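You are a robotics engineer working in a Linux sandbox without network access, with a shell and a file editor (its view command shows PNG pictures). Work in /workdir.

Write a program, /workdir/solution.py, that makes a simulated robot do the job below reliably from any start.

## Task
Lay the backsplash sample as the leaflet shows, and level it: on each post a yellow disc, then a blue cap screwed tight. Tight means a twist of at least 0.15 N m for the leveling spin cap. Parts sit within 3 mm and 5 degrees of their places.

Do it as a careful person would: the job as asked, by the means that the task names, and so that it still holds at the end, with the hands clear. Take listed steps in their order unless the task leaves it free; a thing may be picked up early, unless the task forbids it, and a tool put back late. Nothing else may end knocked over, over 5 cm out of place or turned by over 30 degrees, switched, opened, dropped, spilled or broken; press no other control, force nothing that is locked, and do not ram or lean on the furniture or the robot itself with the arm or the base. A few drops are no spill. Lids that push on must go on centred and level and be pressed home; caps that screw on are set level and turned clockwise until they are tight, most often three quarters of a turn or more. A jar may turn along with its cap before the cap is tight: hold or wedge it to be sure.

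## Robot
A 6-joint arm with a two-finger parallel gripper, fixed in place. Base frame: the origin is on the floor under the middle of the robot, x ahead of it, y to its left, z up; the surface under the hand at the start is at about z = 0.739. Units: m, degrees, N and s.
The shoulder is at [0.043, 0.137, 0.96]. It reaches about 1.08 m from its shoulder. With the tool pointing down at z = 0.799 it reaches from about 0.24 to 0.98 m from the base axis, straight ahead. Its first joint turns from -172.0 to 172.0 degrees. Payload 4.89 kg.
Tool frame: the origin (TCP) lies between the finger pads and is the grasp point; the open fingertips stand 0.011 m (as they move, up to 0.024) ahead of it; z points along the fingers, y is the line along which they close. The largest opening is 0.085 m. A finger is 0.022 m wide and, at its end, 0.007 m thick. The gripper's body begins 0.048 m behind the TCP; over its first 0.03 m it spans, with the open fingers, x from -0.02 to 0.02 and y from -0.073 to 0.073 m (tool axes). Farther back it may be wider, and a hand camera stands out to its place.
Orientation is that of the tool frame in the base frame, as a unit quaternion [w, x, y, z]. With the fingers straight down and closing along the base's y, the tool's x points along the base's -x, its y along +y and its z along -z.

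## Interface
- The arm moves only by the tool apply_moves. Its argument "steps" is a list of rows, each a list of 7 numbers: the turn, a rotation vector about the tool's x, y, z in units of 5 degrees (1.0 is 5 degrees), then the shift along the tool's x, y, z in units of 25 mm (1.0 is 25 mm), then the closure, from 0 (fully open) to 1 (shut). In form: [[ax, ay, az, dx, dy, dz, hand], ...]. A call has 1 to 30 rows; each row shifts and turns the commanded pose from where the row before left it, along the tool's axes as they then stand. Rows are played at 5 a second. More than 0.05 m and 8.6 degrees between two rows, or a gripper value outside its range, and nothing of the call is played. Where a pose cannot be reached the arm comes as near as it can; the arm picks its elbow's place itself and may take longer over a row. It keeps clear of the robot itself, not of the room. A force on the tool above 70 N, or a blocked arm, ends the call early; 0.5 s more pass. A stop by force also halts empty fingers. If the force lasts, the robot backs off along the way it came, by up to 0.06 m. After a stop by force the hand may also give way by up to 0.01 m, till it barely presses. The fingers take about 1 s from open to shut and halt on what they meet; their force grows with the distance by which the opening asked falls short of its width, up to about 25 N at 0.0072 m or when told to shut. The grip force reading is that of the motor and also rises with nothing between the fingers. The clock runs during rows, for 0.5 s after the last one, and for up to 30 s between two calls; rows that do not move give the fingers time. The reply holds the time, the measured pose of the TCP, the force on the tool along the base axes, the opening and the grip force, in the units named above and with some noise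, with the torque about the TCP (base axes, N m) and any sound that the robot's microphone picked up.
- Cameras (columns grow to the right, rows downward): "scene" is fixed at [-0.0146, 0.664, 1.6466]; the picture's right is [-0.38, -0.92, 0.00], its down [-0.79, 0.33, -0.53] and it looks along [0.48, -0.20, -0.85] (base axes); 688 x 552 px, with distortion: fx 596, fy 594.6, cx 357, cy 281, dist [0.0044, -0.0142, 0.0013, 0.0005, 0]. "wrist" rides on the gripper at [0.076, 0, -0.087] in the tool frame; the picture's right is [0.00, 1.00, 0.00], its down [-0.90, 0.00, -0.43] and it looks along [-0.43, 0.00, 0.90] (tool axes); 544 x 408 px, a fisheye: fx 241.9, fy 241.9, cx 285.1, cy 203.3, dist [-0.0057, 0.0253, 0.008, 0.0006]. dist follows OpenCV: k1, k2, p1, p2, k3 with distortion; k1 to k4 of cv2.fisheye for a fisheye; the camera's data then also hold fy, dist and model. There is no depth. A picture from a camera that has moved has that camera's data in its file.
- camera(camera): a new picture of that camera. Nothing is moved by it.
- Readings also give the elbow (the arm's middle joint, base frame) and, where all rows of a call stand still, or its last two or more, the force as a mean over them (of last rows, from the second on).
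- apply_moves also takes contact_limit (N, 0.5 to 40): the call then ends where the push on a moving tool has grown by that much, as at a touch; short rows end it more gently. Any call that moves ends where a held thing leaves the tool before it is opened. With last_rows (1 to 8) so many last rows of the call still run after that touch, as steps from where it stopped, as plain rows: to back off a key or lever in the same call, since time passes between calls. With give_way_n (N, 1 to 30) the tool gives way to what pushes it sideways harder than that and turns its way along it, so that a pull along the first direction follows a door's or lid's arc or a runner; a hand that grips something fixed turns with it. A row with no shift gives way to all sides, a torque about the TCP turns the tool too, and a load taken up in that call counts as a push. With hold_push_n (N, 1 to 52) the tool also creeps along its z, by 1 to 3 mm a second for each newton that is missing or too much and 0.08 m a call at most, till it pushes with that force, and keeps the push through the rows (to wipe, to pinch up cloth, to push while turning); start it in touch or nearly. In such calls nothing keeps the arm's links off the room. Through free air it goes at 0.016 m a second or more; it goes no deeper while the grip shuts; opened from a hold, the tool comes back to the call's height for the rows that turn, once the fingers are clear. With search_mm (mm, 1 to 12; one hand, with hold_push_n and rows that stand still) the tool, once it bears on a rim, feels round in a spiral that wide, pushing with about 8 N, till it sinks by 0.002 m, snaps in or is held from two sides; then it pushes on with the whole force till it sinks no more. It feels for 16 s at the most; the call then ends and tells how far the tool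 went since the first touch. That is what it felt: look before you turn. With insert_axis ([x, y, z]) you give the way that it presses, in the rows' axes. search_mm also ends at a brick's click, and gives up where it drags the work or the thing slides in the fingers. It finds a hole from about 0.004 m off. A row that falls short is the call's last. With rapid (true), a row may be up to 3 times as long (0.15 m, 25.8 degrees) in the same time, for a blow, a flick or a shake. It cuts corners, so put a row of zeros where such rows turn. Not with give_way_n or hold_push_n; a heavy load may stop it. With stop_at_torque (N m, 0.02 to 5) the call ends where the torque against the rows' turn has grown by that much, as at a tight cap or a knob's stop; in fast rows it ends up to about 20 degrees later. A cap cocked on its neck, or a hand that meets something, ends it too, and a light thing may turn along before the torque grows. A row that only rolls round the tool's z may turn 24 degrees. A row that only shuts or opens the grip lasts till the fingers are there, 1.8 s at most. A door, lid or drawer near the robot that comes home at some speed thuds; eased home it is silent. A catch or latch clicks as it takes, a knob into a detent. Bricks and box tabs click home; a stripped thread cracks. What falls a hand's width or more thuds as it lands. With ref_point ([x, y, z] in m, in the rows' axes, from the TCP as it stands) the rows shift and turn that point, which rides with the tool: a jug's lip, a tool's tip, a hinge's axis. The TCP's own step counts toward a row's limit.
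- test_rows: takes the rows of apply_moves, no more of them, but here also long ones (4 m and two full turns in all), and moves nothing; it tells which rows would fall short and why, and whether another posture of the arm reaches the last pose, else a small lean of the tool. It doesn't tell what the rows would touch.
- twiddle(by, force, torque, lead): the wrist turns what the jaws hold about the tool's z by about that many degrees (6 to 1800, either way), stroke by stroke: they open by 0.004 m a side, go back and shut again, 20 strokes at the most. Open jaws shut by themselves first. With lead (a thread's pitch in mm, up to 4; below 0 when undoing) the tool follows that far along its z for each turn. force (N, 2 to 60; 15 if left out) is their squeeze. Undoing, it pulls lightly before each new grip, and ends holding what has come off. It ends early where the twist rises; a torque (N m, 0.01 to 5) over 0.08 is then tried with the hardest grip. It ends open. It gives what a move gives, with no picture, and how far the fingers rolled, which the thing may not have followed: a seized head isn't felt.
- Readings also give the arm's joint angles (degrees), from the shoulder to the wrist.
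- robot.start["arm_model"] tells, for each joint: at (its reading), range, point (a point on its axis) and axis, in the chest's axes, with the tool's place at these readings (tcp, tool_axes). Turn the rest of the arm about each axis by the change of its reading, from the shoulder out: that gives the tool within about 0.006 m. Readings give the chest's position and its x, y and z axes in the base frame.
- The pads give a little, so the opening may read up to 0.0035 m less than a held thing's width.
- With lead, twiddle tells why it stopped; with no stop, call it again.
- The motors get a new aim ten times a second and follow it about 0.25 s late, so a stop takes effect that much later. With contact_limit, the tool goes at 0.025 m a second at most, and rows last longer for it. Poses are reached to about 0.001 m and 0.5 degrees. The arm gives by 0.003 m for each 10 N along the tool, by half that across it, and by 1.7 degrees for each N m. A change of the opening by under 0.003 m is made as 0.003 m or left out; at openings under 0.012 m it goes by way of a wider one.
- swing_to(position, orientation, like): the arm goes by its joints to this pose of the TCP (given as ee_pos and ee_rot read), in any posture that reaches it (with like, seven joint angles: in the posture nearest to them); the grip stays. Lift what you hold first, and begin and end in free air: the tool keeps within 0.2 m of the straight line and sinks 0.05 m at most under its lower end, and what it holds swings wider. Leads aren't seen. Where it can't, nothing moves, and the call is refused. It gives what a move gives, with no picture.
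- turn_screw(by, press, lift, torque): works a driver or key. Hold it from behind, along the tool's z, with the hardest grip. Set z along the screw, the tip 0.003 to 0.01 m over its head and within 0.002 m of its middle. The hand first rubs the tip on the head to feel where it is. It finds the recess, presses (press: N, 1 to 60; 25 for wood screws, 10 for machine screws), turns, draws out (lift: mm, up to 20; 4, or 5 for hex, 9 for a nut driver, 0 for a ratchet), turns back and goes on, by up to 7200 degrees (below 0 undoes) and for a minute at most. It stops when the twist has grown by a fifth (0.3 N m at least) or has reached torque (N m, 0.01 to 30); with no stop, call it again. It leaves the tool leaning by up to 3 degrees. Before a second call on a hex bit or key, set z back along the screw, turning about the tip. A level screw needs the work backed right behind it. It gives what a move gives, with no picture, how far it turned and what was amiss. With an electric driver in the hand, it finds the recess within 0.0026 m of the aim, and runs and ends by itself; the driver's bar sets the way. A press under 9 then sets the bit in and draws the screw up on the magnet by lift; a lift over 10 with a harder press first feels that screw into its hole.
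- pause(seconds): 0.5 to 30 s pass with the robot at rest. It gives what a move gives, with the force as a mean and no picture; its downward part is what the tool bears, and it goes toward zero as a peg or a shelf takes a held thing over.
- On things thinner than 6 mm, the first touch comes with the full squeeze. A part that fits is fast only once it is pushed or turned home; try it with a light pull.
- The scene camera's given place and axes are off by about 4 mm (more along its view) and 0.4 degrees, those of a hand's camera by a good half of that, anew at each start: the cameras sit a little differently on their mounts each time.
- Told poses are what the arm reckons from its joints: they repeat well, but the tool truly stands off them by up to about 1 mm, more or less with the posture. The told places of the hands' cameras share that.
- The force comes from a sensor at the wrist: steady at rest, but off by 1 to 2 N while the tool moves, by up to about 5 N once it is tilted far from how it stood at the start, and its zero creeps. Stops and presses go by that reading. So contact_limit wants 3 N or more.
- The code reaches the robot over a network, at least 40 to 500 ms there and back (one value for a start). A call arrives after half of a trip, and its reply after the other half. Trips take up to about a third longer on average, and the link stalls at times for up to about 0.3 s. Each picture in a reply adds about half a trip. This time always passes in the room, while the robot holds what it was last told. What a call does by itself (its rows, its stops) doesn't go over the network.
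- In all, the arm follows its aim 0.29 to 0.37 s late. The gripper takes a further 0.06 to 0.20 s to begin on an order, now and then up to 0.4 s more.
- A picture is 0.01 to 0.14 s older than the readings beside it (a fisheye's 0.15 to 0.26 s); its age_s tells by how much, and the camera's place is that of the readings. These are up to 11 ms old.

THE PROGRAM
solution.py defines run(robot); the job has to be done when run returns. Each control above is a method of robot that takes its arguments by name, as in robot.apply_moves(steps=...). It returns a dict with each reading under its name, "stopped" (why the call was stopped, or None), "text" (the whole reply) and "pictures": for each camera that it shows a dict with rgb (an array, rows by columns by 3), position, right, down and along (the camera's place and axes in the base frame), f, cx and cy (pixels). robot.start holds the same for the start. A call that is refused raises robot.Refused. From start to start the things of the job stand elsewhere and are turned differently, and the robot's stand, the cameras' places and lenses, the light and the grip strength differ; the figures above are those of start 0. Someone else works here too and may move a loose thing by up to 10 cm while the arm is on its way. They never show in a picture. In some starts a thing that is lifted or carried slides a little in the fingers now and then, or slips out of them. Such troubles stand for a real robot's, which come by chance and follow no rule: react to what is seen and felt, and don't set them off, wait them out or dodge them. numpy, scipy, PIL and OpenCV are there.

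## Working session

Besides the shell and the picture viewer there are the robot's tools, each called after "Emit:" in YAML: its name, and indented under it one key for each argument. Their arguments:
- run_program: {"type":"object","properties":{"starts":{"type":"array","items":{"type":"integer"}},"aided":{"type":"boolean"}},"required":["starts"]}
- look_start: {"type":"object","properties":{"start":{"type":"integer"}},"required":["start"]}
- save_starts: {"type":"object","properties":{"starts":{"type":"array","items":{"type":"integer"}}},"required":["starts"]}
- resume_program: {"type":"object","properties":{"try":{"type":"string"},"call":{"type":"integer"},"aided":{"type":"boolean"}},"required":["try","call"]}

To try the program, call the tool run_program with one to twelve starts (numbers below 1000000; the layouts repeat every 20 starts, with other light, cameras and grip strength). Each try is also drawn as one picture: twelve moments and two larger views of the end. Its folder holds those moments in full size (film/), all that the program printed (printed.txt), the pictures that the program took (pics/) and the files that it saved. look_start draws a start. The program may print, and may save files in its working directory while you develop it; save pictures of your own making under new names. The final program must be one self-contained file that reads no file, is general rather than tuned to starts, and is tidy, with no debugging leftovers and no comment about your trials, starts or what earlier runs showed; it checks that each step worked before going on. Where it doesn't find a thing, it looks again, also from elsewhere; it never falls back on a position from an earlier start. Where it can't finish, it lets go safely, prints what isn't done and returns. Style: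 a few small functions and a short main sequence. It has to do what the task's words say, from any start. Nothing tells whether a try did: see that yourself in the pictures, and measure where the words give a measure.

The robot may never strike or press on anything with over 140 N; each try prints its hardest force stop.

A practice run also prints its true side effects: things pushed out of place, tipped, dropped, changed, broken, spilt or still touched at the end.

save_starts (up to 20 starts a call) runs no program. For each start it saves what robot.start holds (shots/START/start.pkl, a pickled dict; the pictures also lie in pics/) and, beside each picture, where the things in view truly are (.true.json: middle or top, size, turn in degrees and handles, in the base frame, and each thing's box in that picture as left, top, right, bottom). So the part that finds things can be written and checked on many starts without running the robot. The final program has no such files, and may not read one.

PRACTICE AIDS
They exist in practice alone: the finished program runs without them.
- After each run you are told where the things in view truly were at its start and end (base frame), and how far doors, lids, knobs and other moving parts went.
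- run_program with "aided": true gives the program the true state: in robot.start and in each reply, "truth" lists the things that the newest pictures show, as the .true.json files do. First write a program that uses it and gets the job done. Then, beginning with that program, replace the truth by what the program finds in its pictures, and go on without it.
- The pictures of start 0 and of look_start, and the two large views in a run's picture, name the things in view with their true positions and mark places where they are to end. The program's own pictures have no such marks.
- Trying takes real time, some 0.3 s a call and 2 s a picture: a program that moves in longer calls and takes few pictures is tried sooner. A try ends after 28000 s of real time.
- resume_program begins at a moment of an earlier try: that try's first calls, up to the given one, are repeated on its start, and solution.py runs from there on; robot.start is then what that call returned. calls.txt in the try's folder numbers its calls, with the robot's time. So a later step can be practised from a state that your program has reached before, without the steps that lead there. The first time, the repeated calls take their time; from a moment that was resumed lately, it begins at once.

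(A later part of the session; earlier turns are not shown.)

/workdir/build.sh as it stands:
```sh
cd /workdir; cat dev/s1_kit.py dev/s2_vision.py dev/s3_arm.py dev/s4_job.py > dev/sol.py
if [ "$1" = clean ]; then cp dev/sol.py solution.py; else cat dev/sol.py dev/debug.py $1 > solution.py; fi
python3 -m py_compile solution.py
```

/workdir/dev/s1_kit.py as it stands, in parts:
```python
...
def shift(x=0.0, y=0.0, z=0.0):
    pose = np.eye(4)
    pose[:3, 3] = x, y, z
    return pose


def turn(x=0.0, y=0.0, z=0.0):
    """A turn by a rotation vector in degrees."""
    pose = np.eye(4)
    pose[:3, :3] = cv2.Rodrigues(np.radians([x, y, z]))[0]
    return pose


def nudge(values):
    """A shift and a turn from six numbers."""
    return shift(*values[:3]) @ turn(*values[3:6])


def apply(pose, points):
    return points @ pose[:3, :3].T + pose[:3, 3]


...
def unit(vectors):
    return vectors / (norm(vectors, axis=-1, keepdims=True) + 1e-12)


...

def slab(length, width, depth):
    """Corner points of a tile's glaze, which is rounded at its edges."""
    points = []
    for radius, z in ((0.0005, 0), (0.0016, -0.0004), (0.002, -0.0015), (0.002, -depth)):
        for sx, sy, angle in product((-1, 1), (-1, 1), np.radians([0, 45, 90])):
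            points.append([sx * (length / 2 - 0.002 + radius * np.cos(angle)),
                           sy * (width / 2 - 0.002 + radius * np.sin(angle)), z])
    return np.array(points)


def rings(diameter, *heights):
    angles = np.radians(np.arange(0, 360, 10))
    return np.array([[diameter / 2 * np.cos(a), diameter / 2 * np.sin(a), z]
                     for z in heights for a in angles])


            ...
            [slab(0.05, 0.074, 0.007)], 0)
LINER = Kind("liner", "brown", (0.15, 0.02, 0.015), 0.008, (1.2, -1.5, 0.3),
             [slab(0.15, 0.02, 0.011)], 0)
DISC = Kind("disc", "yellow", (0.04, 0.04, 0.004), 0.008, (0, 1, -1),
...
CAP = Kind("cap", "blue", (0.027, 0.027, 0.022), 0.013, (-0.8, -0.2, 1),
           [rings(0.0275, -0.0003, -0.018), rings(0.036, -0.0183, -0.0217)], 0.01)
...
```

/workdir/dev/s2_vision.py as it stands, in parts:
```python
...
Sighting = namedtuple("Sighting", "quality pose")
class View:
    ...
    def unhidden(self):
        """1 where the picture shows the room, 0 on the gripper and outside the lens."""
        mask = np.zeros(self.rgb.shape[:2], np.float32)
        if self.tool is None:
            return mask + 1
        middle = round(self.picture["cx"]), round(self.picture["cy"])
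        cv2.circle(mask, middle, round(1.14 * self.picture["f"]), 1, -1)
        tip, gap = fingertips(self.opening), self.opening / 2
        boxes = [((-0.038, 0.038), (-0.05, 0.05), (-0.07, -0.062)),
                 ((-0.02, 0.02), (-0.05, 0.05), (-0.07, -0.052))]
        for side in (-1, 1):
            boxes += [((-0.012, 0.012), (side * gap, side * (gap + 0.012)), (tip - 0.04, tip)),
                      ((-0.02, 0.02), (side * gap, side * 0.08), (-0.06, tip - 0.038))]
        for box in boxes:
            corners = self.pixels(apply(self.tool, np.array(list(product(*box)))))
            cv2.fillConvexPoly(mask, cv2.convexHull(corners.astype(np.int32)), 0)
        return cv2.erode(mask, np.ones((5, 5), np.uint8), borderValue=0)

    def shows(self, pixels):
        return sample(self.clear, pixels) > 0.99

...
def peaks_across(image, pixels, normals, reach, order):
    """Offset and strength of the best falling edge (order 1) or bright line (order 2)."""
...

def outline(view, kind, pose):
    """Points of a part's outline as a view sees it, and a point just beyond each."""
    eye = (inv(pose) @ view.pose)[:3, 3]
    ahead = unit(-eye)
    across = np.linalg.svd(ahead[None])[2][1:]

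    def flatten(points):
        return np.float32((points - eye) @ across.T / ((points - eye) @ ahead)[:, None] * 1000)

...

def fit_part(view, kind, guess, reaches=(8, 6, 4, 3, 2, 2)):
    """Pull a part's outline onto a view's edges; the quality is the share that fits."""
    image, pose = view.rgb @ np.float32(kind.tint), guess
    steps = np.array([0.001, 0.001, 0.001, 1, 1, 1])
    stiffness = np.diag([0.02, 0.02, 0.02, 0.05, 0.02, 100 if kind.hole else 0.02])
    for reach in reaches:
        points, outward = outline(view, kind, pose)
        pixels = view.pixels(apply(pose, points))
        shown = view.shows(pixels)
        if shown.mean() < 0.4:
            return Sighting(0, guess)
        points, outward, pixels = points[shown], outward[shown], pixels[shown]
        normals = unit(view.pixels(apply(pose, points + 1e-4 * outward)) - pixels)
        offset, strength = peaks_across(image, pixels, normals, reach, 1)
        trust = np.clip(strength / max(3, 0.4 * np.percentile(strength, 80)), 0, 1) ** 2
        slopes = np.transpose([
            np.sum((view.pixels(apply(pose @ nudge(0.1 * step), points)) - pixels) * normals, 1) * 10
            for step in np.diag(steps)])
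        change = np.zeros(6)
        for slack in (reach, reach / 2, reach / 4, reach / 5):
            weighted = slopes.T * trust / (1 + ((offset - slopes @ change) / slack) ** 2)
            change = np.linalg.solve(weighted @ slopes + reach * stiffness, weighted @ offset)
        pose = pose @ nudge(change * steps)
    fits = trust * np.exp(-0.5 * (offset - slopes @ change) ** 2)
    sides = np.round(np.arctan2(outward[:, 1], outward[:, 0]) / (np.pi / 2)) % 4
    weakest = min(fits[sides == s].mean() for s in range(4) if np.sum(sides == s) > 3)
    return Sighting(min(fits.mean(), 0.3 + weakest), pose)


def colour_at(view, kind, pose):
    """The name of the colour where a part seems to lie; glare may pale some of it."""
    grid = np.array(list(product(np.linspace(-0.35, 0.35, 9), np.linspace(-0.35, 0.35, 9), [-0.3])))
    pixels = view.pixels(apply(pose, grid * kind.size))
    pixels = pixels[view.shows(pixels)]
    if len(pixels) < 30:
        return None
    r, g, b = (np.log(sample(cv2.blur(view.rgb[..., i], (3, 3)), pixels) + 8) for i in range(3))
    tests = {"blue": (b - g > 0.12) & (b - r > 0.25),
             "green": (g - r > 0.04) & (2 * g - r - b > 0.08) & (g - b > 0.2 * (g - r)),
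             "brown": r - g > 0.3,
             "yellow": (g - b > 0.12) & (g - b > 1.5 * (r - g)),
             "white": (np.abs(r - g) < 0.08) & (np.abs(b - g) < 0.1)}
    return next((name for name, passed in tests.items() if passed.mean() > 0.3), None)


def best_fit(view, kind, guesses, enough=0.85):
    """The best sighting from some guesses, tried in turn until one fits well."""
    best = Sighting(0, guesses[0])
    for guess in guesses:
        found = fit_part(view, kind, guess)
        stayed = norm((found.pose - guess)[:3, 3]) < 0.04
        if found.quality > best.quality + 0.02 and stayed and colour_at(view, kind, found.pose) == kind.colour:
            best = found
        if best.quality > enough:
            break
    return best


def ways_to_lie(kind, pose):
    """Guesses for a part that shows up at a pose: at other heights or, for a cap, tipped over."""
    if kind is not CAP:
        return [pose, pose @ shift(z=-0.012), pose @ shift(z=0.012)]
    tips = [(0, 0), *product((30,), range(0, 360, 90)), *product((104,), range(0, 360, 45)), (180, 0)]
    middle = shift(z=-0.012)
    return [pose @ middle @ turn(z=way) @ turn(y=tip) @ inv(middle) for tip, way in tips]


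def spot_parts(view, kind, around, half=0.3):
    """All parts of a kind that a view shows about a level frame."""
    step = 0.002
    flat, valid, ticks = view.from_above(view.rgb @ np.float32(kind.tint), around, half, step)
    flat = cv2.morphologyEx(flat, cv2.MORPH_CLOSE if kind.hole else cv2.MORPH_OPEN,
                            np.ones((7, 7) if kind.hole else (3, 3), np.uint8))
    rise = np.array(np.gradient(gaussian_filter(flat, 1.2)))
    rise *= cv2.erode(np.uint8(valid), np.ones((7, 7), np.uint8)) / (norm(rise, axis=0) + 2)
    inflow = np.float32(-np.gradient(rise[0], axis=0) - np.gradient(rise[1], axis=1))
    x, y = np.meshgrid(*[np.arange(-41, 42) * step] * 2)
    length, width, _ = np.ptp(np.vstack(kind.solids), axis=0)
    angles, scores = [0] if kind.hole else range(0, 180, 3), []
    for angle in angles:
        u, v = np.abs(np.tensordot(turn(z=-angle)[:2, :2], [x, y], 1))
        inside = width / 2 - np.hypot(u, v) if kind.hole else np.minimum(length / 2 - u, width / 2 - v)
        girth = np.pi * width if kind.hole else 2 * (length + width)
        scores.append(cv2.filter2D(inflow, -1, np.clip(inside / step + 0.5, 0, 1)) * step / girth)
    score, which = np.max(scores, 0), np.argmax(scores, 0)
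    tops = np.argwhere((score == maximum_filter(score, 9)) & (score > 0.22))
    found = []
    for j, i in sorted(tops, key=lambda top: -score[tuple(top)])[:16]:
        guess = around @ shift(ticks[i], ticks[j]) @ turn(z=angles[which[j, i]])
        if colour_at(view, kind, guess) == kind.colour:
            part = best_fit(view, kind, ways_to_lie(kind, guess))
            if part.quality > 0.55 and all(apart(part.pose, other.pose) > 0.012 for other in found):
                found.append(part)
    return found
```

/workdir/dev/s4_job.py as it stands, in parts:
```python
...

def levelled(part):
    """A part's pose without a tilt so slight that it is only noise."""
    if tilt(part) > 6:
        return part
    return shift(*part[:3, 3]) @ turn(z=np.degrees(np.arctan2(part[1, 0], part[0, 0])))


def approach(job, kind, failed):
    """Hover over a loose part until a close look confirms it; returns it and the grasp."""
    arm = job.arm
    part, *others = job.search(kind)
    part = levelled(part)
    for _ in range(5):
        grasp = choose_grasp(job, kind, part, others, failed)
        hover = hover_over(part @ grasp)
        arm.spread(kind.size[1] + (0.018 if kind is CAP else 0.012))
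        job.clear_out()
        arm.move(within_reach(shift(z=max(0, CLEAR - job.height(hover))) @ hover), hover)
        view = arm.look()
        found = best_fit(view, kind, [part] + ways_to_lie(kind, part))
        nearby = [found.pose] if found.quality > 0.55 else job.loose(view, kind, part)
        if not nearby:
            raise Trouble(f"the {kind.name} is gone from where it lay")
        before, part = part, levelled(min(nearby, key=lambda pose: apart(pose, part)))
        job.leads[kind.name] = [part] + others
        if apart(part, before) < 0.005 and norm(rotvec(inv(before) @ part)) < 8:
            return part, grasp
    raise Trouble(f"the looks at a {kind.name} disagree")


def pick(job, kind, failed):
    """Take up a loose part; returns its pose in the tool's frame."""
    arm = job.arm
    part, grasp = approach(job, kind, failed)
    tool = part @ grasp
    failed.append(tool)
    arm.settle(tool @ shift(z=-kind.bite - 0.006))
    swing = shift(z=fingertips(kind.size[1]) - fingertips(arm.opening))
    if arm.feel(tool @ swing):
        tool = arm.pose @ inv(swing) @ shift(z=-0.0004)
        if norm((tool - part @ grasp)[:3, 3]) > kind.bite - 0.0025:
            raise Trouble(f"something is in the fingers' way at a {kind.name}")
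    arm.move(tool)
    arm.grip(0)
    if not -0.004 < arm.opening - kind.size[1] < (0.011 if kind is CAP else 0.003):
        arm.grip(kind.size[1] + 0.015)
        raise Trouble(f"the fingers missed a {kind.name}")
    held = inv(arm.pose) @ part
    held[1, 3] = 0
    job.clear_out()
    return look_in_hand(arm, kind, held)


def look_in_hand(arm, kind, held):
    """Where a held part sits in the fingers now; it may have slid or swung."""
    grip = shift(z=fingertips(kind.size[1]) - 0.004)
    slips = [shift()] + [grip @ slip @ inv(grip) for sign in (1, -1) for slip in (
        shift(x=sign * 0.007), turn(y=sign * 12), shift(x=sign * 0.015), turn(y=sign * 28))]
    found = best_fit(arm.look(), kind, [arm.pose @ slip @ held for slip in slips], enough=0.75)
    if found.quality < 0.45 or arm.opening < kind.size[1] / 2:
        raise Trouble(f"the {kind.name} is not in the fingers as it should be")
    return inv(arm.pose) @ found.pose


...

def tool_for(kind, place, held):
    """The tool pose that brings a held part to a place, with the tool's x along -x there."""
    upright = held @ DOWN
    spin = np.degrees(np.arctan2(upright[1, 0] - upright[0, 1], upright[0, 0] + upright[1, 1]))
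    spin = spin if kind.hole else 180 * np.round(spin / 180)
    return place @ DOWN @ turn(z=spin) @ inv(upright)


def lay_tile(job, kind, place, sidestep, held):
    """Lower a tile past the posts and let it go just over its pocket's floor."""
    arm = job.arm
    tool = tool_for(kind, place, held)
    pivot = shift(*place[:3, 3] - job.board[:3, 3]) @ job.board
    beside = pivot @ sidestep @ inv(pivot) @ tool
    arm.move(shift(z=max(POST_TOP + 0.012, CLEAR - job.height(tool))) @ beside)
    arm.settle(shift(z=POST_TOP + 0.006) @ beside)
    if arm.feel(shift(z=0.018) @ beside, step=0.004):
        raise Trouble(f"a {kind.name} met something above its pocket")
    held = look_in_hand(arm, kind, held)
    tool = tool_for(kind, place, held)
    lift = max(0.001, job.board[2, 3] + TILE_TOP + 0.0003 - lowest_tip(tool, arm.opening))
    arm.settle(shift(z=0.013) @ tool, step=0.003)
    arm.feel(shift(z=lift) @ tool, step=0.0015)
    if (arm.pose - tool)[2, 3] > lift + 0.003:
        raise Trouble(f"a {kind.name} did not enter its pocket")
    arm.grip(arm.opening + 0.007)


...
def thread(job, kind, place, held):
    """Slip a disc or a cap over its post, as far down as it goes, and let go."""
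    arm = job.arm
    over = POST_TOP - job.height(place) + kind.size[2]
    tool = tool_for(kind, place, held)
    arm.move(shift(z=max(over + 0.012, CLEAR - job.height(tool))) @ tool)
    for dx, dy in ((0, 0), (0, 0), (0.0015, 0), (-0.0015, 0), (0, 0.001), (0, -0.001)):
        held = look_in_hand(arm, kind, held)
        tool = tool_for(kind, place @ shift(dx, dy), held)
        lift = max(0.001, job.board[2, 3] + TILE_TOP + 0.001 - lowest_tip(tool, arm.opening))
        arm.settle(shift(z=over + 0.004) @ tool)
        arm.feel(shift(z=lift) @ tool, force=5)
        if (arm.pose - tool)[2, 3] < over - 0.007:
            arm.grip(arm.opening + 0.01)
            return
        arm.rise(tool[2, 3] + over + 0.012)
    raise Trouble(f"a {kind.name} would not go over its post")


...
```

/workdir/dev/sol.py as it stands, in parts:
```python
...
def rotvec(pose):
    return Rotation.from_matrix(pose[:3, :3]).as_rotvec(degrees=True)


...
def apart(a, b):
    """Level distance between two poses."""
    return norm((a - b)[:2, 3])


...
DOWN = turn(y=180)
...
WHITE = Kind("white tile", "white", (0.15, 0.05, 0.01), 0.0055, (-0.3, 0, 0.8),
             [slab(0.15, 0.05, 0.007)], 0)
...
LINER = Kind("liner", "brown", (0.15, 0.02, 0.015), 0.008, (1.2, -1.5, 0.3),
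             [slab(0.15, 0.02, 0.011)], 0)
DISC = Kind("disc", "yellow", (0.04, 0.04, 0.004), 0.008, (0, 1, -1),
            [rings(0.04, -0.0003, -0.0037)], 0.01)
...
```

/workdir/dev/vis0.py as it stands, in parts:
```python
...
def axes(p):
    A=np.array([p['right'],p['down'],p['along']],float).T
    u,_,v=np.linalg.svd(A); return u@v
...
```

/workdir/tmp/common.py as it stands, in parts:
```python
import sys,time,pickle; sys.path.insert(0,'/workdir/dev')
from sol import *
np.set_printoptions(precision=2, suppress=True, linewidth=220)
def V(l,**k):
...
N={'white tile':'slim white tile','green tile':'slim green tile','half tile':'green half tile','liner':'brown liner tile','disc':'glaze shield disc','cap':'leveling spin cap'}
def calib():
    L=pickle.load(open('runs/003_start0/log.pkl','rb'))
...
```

View /workdir/tmp/a.png

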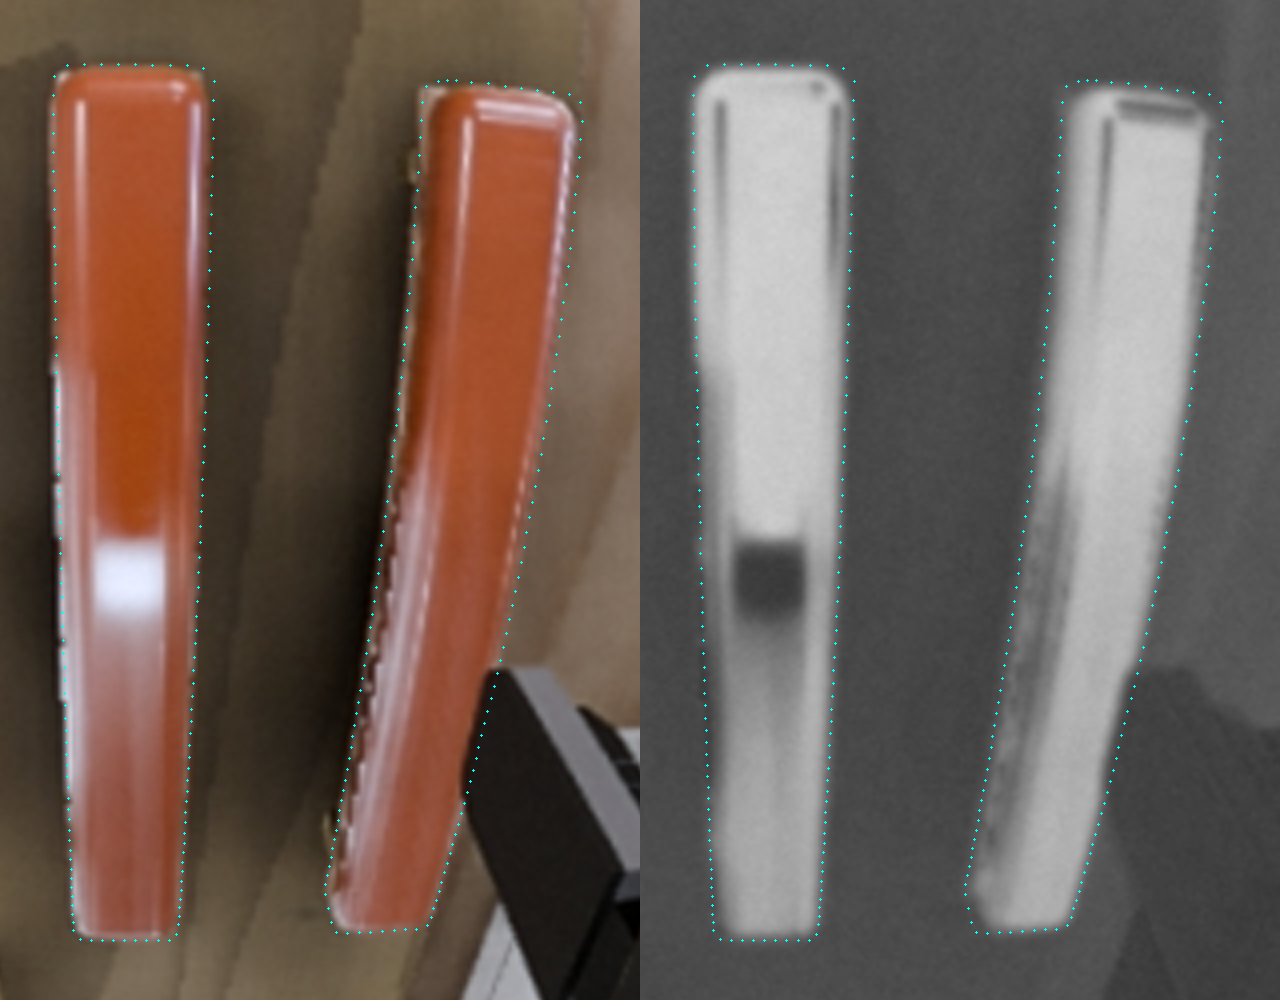

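```bash
cd /workdir && python3 - <<'EOF'
import re
p='dev/s1_kit.py'; s=open(p).read()
a=s.index('def slab'); b=s.index('def rings')
s=s[:a]+'''def slab(length, width, depth, radius=0.0015):
    """Corner points of a tile's glaze, which is rounded at its edges."""
    points = []
    for sx, sy, around, up in product((-1, 1), (-1, 1), *[np.radians([0, 30, 60, 90])] * 2):
        x = sx * (length / 2 - radius + radius * np.cos(up) * np.cos(around))
        y = sy * (width / 2 - radius + radius * np.cos(up) * np.sin(around))
        points += [[x, y, radius * (np.sin(up) - 1)], [x, y, -depth]]
    return np.array(points)


'''+s[b:]
s=s.replace('''0.008, (1.2, -1.5, 0.3),
             [slab(0.15, 0.02, 0.011)], 0)''','''0.009, (1.3, -1.7, 0.75),
             [slab(0.15, 0.02, 0.011, 0.0045)], 0)''')
open(p,'w').write(s)

p='dev/s2_vision.py'; s=open(p).read()
a=s.index('def fit_part'); b=s.index('def colour_at')
s=s[:a]+'''def fit_part(view, kind, guess, leeway):
    """Pull a part's outline onto a view's edges; the quality is the share that fits."""
    image, pose, moved = view.rgb @ np.float32(kind.tint), guess, np.zeros(6)
    steps = np.array([0.001, 0.001, 0.001, 1, 1, 0 if kind.hole else 1])
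    stiffness = np.diag(2 / np.square(leeway))
    for reach in (8, 6, 4, 3, 2, 2):
        points, outward = outline(view, kind, pose)
        pixels = view.pixels(apply(pose, points))
        shown = view.shows(pixels)
        if shown.mean() < 0.3:
            return Sighting(0, guess)
        points, outward, pixels = points[shown], outward[shown], pixels[shown]
        normals = unit(view.pixels(apply(pose, points + 1e-4 * outward)) - pixels)
        offset, strength = peaks_across(image, pixels, normals, reach, 1)
        trust = np.clip(strength / max(3, 0.4 * np.percentile(strength, 80)), 0, 1) ** 2
        slopes = np.transpose([
            np.sum((view.pixels(apply(pose @ nudge(0.1 * step), points)) - pixels) * normals, 1) * 10
            for step in np.diag(steps)])
        change = np.zeros(6)
        for slack in (reach, reach / 2, reach / 4, reach / 5):
            weighted = slopes.T * trust / (1 + ((offset - slopes @ change) / slack) ** 2)
            change = np.linalg.solve(weighted @ slopes + stiffness, weighted @ offset - stiffness @ moved)
        pose, moved = pose @ nudge(change * steps), moved + change
    fits = trust * np.exp(-0.5 * (offset - slopes @ change) ** 2)
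    sides = np.round(np.arctan2(outward[:, 1], outward[:, 0]) / (np.pi / 2)) % 4
    weakest = min(fits[sides == s].mean() if np.sum(sides == s) > 2 else float(leeway is HELD)
                  for s in range(4))
    return Sighting(min(fits.mean(), 0.3 + weakest), pose)


'''+s[b:]
s=s.replace('''def best_fit(view, kind, guesses, enough=0.85):''','''def best_fit(view, kind, guesses, leeway, enough=0.85):''').replace("found = fit_part(view, kind, guess)","found = fit_part(view, kind, guess, leeway)")
s=s.replace('''part = best_fit(view, kind, ways_to_lie(kind, guess))''','''part = fit_loose(view, kind, guess)''')
a=s.index('def ways_to_lie'); b=s.index('def spot_parts')
s=s[:a]+'''def fit_loose(view, kind, guess):
    """The best sighting of a loose part near a guess: lying flat, unless tipped fits clearly better."""
    middle = shift(z=-kind.size[2] / 2)
    level = shift(*(guess @ middle)[:3, 3]) @ turn(z=np.degrees(np.arctan2(guess[1, 0], guess[0, 0])))
    flat = best_fit(view, kind, [shift(z=z) @ level @ inv(middle) for z in (0, -0.012, 0.012)], FLAT)
    tips = [*product((30,), range(0, 360, 90)), *product((104,), range(0, 360, 45)), (180, 0)]
    tipped = [level @ turn(z=way) @ turn(y=tip) @ inv(middle) for tip, way in tips if kind is CAP]
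    free = best_fit(view, kind, [flat.pose, guess] + tipped, FREE)
    return free if free.quality > flat.quality + 0.08 else flat


'''+s[b:]
s=s.replace('''def outline(view''','''# How far a fit may stray from its guess, in mm and degrees along and about the part's axes.
FLAT, FREE, HELD = (30, 30, 15, 0.1, 0.1, 20), (30, 30, 15, 8, 8, 20), (15, 1, 3, 0.5, 4, 1)


def outline(view''')
open(p,'w').write(s)
EOF
sh build.sh; python3 tmp/t.py
```

```text
(np.float64(23.458760914085328), np.float64(75.30711446845828), np.float64(0.5281536894107078)) [22.8, 19.9, 0.0, 99.8, 119.8, 90.1, 74.7]
(np.float64(28.50160097278275), np.float64(79.43620118636728), np.float64(0.5020473204122604)) [27.8, 27.4, 0.0, 104.6, 136.5, 114.6, 78.8]
(np.float64(21.6410144197163), np.float64(75.07081609968706), np.float64(0.6240798325219876)) [21.1, 36.4, 0.0, 80.7, 93.2, 97.2, 74.5]
(np.float64(12.666277129626966), np.float64(-21.168527701662946), np.float64(0.3333561249173693)) [11.7, 25.7, 0.0, 132.4, 190.1, 75.4, -22.1]
(np.float64(27.216040854771947), np.float64(-100.67947713889141), np.float64(0.5085768836206179)) [26.5, 24.5, 0.0, 103.4, 127.8, 89.8, -101.4]
0.21097733 [0.55 0.35 0.76] [  0.   0. -52.] 0.7596149444580078
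0.0 [527.06 340.06 765.94]
0.9726027397260274 [546.05 356.09 765.79]
0.9741379310344828 [549.39 351.08 763.36] [-0.79  2.23  5.78  0.01 -0.22 -0.08 -1.33  0.16] 0.6038742065429688
[0.94 1.01 1.05]
0 white tile 0.95 [-0.66 -0.59  1.64] 0.0 0.8s
0 white tile 0.95 [ 0.27 -0.27  1.18] 0.0 0.8s
0 green tile 0.93 [-0.02  0.1   0.5 ] 0.0 0.7s
0 disc 0.96 [-0.65 -0.53  1.26] 0.0 0.3s
0 disc 0.96 [1.17 0.1  3.57] 2.9 0.3s
0 disc 0.94 [-0.98 -0.24  1.47] 0.0 0.3s
0 disc 0.89 [-0.17 -1.22  3.57] 0.0 0.3s
1 white tile 0.87 [-0.16 -0.53  0.95] 0.0 0.5s
1 white tile 0.88 [ 0.74 -0.08  1.24] 0.0 0.5s
1 disc 0.90 [1.01 0.11 2.28] 0.0 0.1s
1 disc 0.98 [-0.15 -0.87  4.24] 0.0 0.1s
2 white tile 0.95 [0.84 0.49 1.34] 0.0 0.5s
2 white tile 0.87 [-0.7  -0.94 -0.02] 0.0 0.5s
2 half tile 0.98 [ 0.25  1.94 -3.58] 0.0 0.3s
2 half tile 0.96 [-0.54 -0.03 -2.  ] 0.0 0.3s
2 cap 0.97 [ 0.22 -0.12 -1.44] 0.0 0.1s
2 cap 0.96 [-108.18    4.42    0.23] 0.0 0.1s
2 cap 0.96 [ 1.24 -0.58 -2.78] 0.0 0.1s
2 cap 0.96 [-1.15 -2.78 -2.8 ] 0.0 0.1s
3 cap 0.95 [-0.34 -0.16 -0.09] 0.0 0.6s
3 cap 0.95 [-0.25  0.03  1.89] 0.0 0.6s
3 cap 0.90 [-51.21 -61.39  -1.7 ] 0.0 0.6s
3 cap 0.80 [-0.51 -0.61  0.11] 0.0 0.6s
5 disc 0.92 [ 0.96 -0.88  0.02] 0.0 0.2s
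```

View /workdir/tmp/a.png

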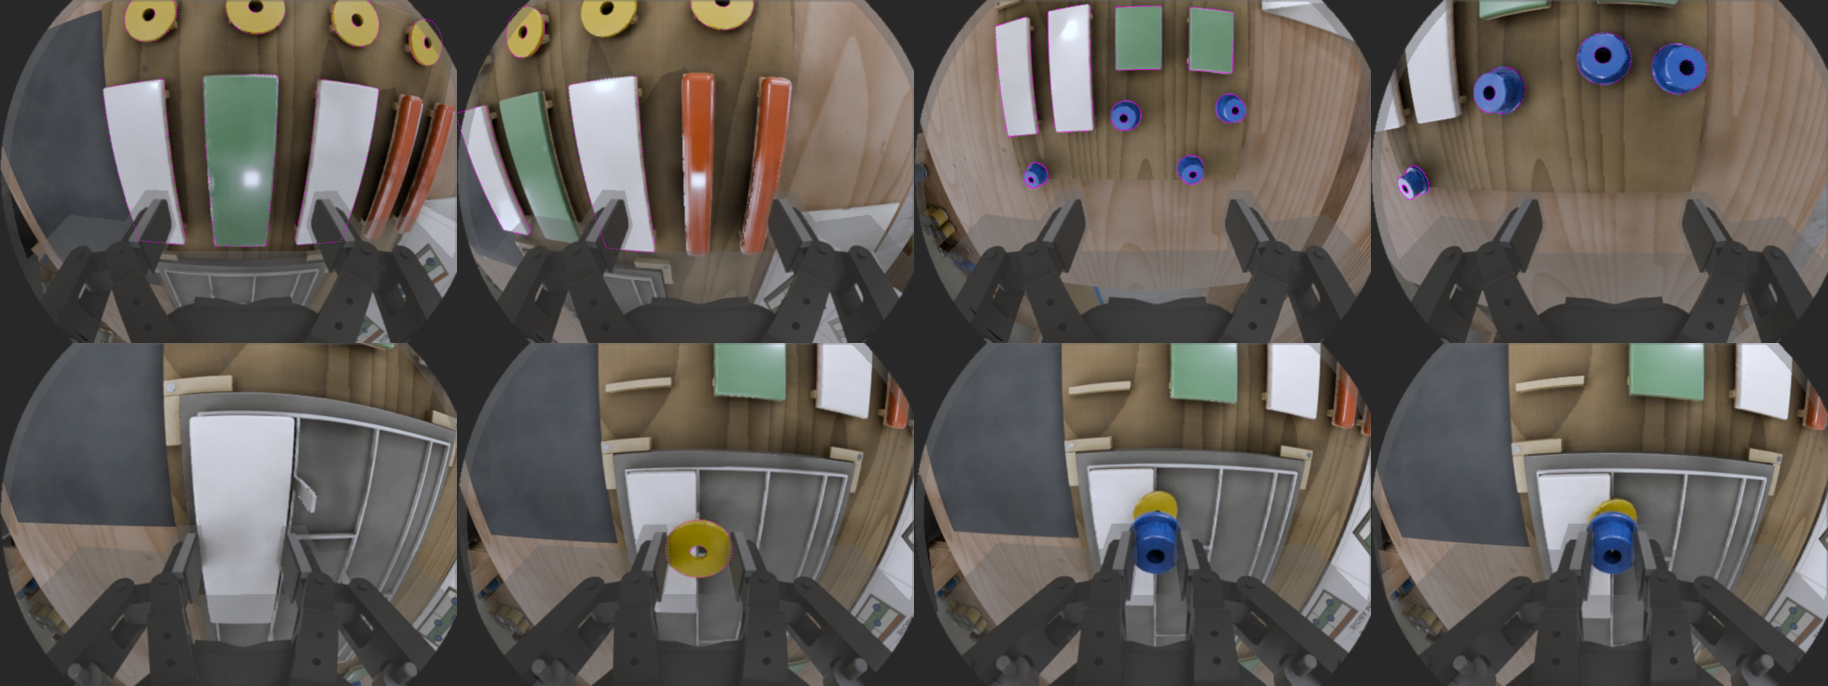

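```bash
cd /workdir && python3 - <<'EOF'
p='dev/s2_vision.py'; s=open(p).read()
s=s.replace('''        boxes = [((-0.038, 0.038), (-0.05, 0.05), (-0.07, -0.062)),
                 ((-0.02, 0.02), (-0.05, 0.05), (-0.07, -0.052))]
''','''        boxes = [((-0.038, 0.038), (-0.015, 0.015), (-0.08, -0.066))]
''')
open(p,'w').write(s)
EOF
sh build.sh
cat > tmp/t2.py <<'EOF'
from common import *
B,k=calib()
L=pickle.load(open('runs/002_start0/log.pkl','rb'))
l=L[5]; v=V(l,**k)
for T in l['truth']:
    if 'liner' in T['name']:
        P=shift(*T['centre'])@turn(z=T['yaw'])@shift(z=.0075)
        for lw in FLAT,FREE:
            f=fit_part(v,LINER,P,lw); print(f.quality,(inv(P)@f.pose)[:3,3]*1000,colour_at(v,LINER,f.pose))
L5=pickle.load(open('runs/005_start0/log.pkl','rb'))
ims=[]
S=4
for i,kind in ((4,WHITE),(11,DISC),(15,CAP),(16,CAP)):
    l=L5[i]; v=V(l,**k)
    T=min([t for t in l['truth'] if t['name']==N[kind.name]],key=lambda t:norm(t['centre']-v.tool[:3,3]))
    P=v.tool@DOWN; P[:3,3]=T['centre']; P=P@shift(z=kind.size[2]/2)
    f=fit_part(v,kind,P,HELD); print(kind.name,f.quality,(inv(P)@f.pose)[:3,3]*1000,rotvec(inv(P)@f.pose),colour_at(v,kind,f.pose),(inv(v.tool)@P)[:3,3]*1000)
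    im=cv2.resize(np.clip(v.rgb*(.6+.4*v.clear[...,None])+40*(1-v.clear[...,None]),0,255).astype(np.uint8),None,fx=S,fy=S,interpolation=cv2.INTER_CUBIC)
    for u in v.pixels(apply(f.pose,outline(v,kind,f.pose)[0])): cv2.circle(im,np.round(u*S+(S-1)/2).astype(int),1,(255,0,255),-1)
    ims.append(im[170*S:370*S,230*S:340*S])
cv2.imwrite('tmp/a.png',np.hstack(ims)[:,:,::-1])
EOF
python3 tmp/t2.py
```

```text
0.960043355025347 [ 0.3  -0.29  1.27] brown
0.9604472813056137 [ 0.32 -0.26  1.35] brown
0.8880726832093455 [ 0.27 -0.48  1.61] brown
0.8945109137818016 [ 0.44 -0.56  2.17] brown
white tile 0.9466955476556055 [ 0.25 -0.57  0.51] [ 0.01 -0.06  0.1 ] white [-0.36  0.27 14.8 ]
disc 0.9397240657464982 [ 1.55  0.15 -0.45] [-0.   -0.86 -0.  ] yellow [ 0.55  0.09 14.1 ]
cap 0.6447083404937792 [ 0.47  0.04 -0.17] [0.02 0.92 0.  ] blue [ 0.57 -0.27  9.5 ]
cap 0.6274487359619276 [ 0.21 -0.58 -0.48] [-0.01  0.97 -0.  ] blue [0.26 0.12 9.5 ]
```

View /workdir/tmp/a.png

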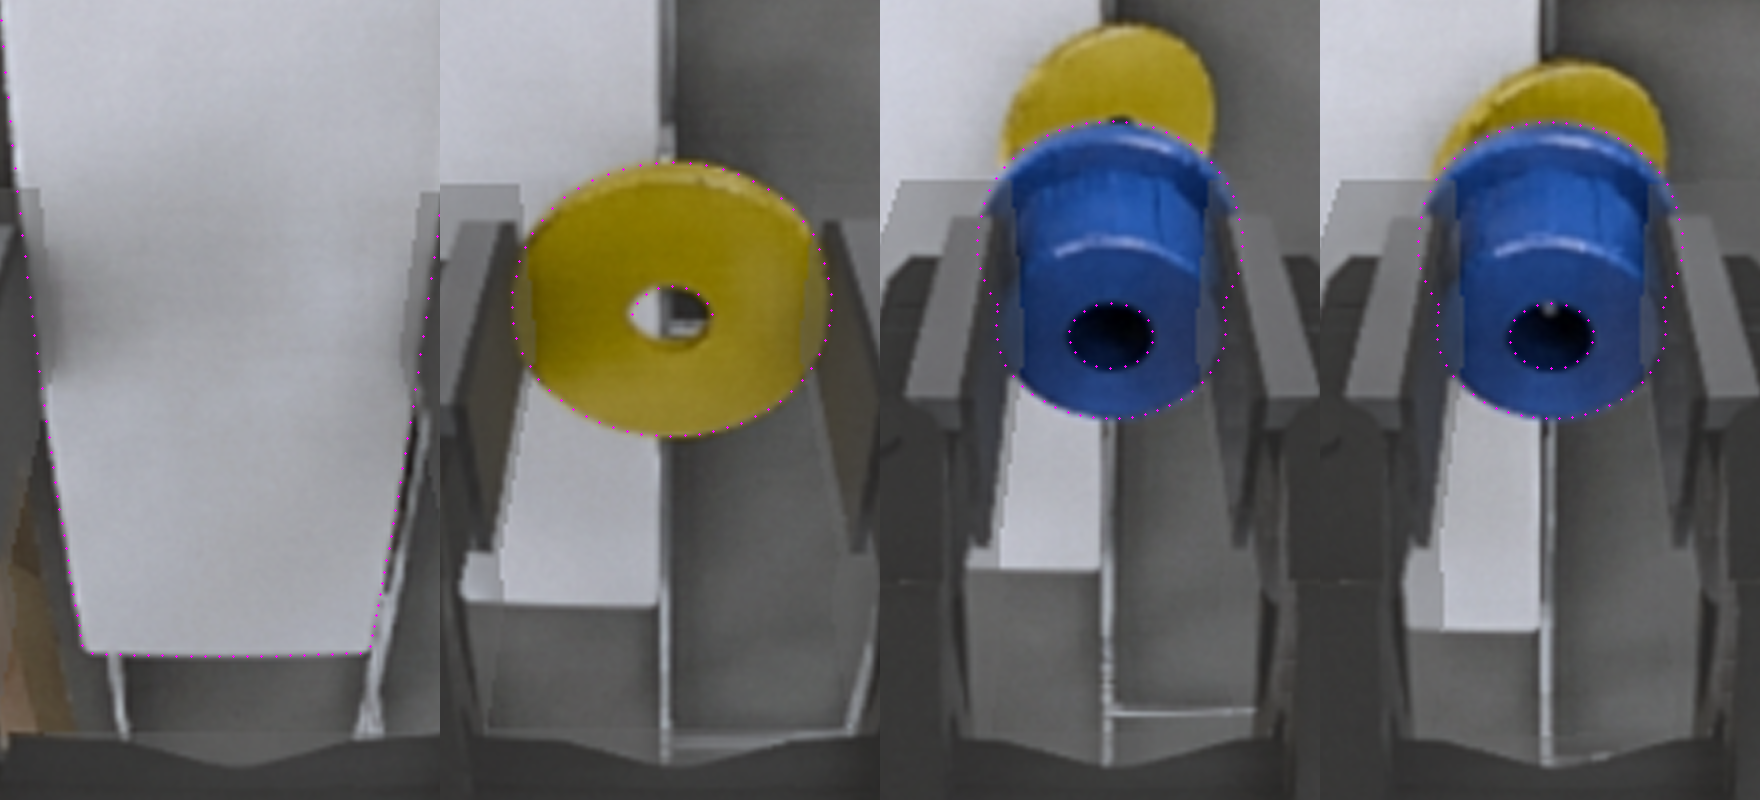

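```bash
cd /workdir && sed -i 's/trust = np.clip(strength \/ max(3, 0.4 \* np.percentile(strength, 80)), 0, 1) \*\* 2/trust = np.clip(strength \/ np.clip(0.4 * np.percentile(strength, 80), 3, 8), 0, 1) ** 2/' dev/s2_vision.py && sh build.sh && cat > tmp/t2.py <<'EOF'
from common import *
import sol
B,k=calib()
L=pickle.load(open('runs/002_start0/log.pkl','rb'))
l=L[5]; v=V(l,**k)
for T in l['truth']:
    if 'liner' in T['name']: print(T['centre'])
c0=sol.colour_at
def c(view,kind,pose):
    r=c0(view,kind,pose); print(' col',pose[:3,3]*1000,rotvec(pose),r); return r
sol.colour_at=c
f0=sol.fit_part
def f(*a):
    r=f0(*a); print('   fit',r.quality,r.pose[:3,3]*1000); return r
sol.fit_part=f
print(spot_parts(v,LINER,shift(*v.tool[:2,3],B[2,3]+.003)))
EOF
python3 tmp/t2.py
```

```text
[0.489, 0.66, 0.766]
[0.528, 0.691, 0.766]
 col [491.4  657.6  766.39] [  0.   0. 129.] brown
   fit 0.9608759358719218 [488.94 659.6  774.78]
 col [488.94 659.6  774.78] [  0.    -0.   128.21] brown
   fit 0.9623294648731782 [488.99 659.59 774.98]
 col [488.99 659.59 774.98] [  0.43   0.25 128.21] brown
 col [529.4  689.6  766.39] [  0.   0. 126.] brown
   fit 0.8933851150510983 [527.84 690.49 775.04]
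 col [527.84 690.49 775.04] [  0.01  -0.   128.29] brown
   fit 0.8951642109988737 [527.84 690.29 775.64]
 col [527.84 690.29 775.64] [  1.2    0.57 128.59] brown
 col [451.4  627.6  766.39] [  0.   0. 129.] white
 col [467.4  605.6  766.39] [  0.   0. 126.] white
 col [435.4  647.6  766.39] [  0.   0. 126.] white
 col [385.4  653.6  766.39] [  0.   0. 132.] yellow
 col [483.4  583.6  766.39] [  0.   0. 126.] white
 col [353.4  649.6  766.39] [ 0.  0. 27.] yellow
 col [323.4  529.6  766.39] [  0.   0. 120.] white
 col [423.4  609.6  766.39] [  0.   0. 126.] white
 col [645.4  729.6  766.39] [ 0.  0. 39.] white
 col [311.4  549.6  766.39] [  0.   0. 120.] white
 col [657.4  739.6  766.39] [ 0.  0. 39.] white
 col [411.4  667.6  766.39] [ 0.  0. 96.] yellow
 col [319.4  635.6  766.39] [ 0.  0. 48.] yellow
 col [325.4  471.6  766.39] [  0.   0. 129.] white
[Sighting(quality=np.float64(0.9608759358719218), pose=array([[-0.62, -0.79,  0.  ,  0.49],
       [ 0.79, -0.62, -0.  ,  0.66],
       [ 0.  ,  0.  ,  1.  ,  0.77],
       [ 0.  ,  0.  ,  0.  ,  1.  ]])), Sighting(quality=np.float64(0.8933851150510983), pose=array([[-0.62, -0.78,  0.  ,  0.53],
       [ 0.78, -0.62, -0.  ,  0.69],
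       [ 0.  ,  0.  ,  1.  ,  0.78],
       [ 0.  ,  0.  ,  0.  ,  1.  ]]))]
```

```bash
cd /workdir && python3 - <<'EOF'
p='dev/s4_job.py'; s=open(p).read()
a=s.index('def levelled'); b=s.index('def approach')
s=s[:a]+s[b:]
s=s.replace("    part = levelled(part)\n","")
s=s.replace("found = best_fit(view, kind, [part] + ways_to_lie(kind, part))","found = fit_loose(view, kind, part)")
s=s.replace("before, part = part, levelled(min(nearby, key=lambda pose: apart(pose, part)))","before, part = part, turned_like(kind, min(nearby, key=lambda pose: apart(pose, part)), part)")
s=s.replace('''def approach(''','''def turned_like(kind, part, other):
    """Of a part's look-alike poses, the one whose y is nearest to another pose's y."""
    x, y, _ = (inv(part) @ other)[:3, 1]
    spin = np.degrees(np.arctan2(-x, y))
    return part @ turn(z=spin if kind.hole else 180 * np.round(spin / 180))


def approach(''')
s=s.replace("held = inv(arm.pose) @ part\n","held = inv(arm.pose) @ turned_like(kind, part, arm.pose)\n")
s=s.replace("for slip in slips], enough=0.75)","for slip in slips], HELD, 0.75)")
a=s.index('def tool_for'); b=s.index('def lay_tile')
s=s[:a]+s[b:]
s=s.replace("tool_for(kind, place, held)","place @ inv(held)").replace("tool_for(kind, place @ shift(dx, dy), held)","place @ shift(dx, dy) @ inv(held)")
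open(p,'w').write(s)
EOF
sh build.sh
```

```text
(no output)
```

Emit:
run_program:
  starts: [0]
  aided: true

```text
start 0: the program ran to its end; ended at 591 s after 329 calls; force stops 1, the hardest at 79 N; side effects: none; picture: runs/008_start0/film.png
truly, at the start (base frame, m): slim white tile middle [0.312, 0.521, 0.764], turned -52.0 degrees; slim white tile middle [0.658, 0.08, 0.764], turned -52.0 degrees; green half tile middle [0.765, 0.203, 0.764], turned -52.0 degrees; slim green tile middle [0.375, 0.57, 0.764], turned -52.0 degrees; green half tile middle [0.828, 0.252, 0.764], turned -52.0 degrees; slim white tile middle [0.438, 0.62, 0.764], turned -52.0 degrees; slim white tile middle [0.721, 0.13, 0.764], turned -52.0 degrees; brown liner tile middle [0.489, 0.66, 0.766], turned -52.0 degrees; brown liner tile middle [0.528, 0.691, 0.766], turned -52.0 degrees; glaze shield disc middle [0.247, 0.628, 0.761], turned -52.0 degrees; glaze shield disc middle [0.306, 0.675, 0.761], turned -52.0 degrees; glaze shield disc middle [0.365, 0.721, 0.761], turned -52.0 degrees; glaze shield disc middle [0.424, 0.767, 0.761], turned -52.0 degrees; leveling spin cap middle [0.746, -0.029, 0.762], turned 134.0 degrees; leveling spin cap middle [0.916, 0.116, 0.762], turned -36.0 degrees; leveling spin cap middle [0.901, 0.209, 0.762], turned -12.0 degrees
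truly, at the end (base frame, m): slim white tile middle [0.534, 0.437, 0.768], turned 128.0 degrees; slim white tile middle [0.629, 0.317, 0.768], turned -52.0 degrees; green half tile middle [0.469, 0.434, 0.768], turned -52.0 degrees; slim green tile middle [0.54, 0.344, 0.768], turned 128.0 degrees; green half tile middle [0.611, 0.254, 0.768], turned -52.0 degrees; slim white tile middle [0.451, 0.371, 0.768], turned 128.0 degrees; slim white tile middle [0.546, 0.251, 0.768], turned -51.0 degrees; brown liner tile middle [0.565, 0.46, 0.77], turned 128.0 degrees; brown liner tile middle [0.586, 0.589, 0.761], turned -105.0 degrees; glaze shield disc middle [0.247, 0.628, 0.761], turned -52.0 degrees; glaze shield disc middle [0.306, 0.675, 0.761], turned -52.0 degrees; glaze shield disc middle [0.365, 0.721, 0.761], turned -52.0 degrees; glaze shield disc middle [0.424, 0.767, 0.761], turned -52.0 degrees; leveling spin cap middle [0.916, 0.116, 0.762], turned -36.0 degrees; tile kit board middle [0.587, 0.381, 0.749], turned -52.0 degrees; backsplash leaflet middle [0.835, 0.617, 0.872], turned -51.0 degrees
                                                                                                                                                                                                                                                                                                                                                                                                                                                                                                                                                                                                                                                                                                                                                                                                                                                                                                                                                                                                                                                                                                                                                                                                                                                                                                                  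                                                                                                                                                                                                                                                                                                                                                                                                                                                                                                                                                                                                                                                                                                                                                                                                                                                                                                                                                                                                                                                                                                                                                                                                                                                               
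real 716 s cpu 35
```

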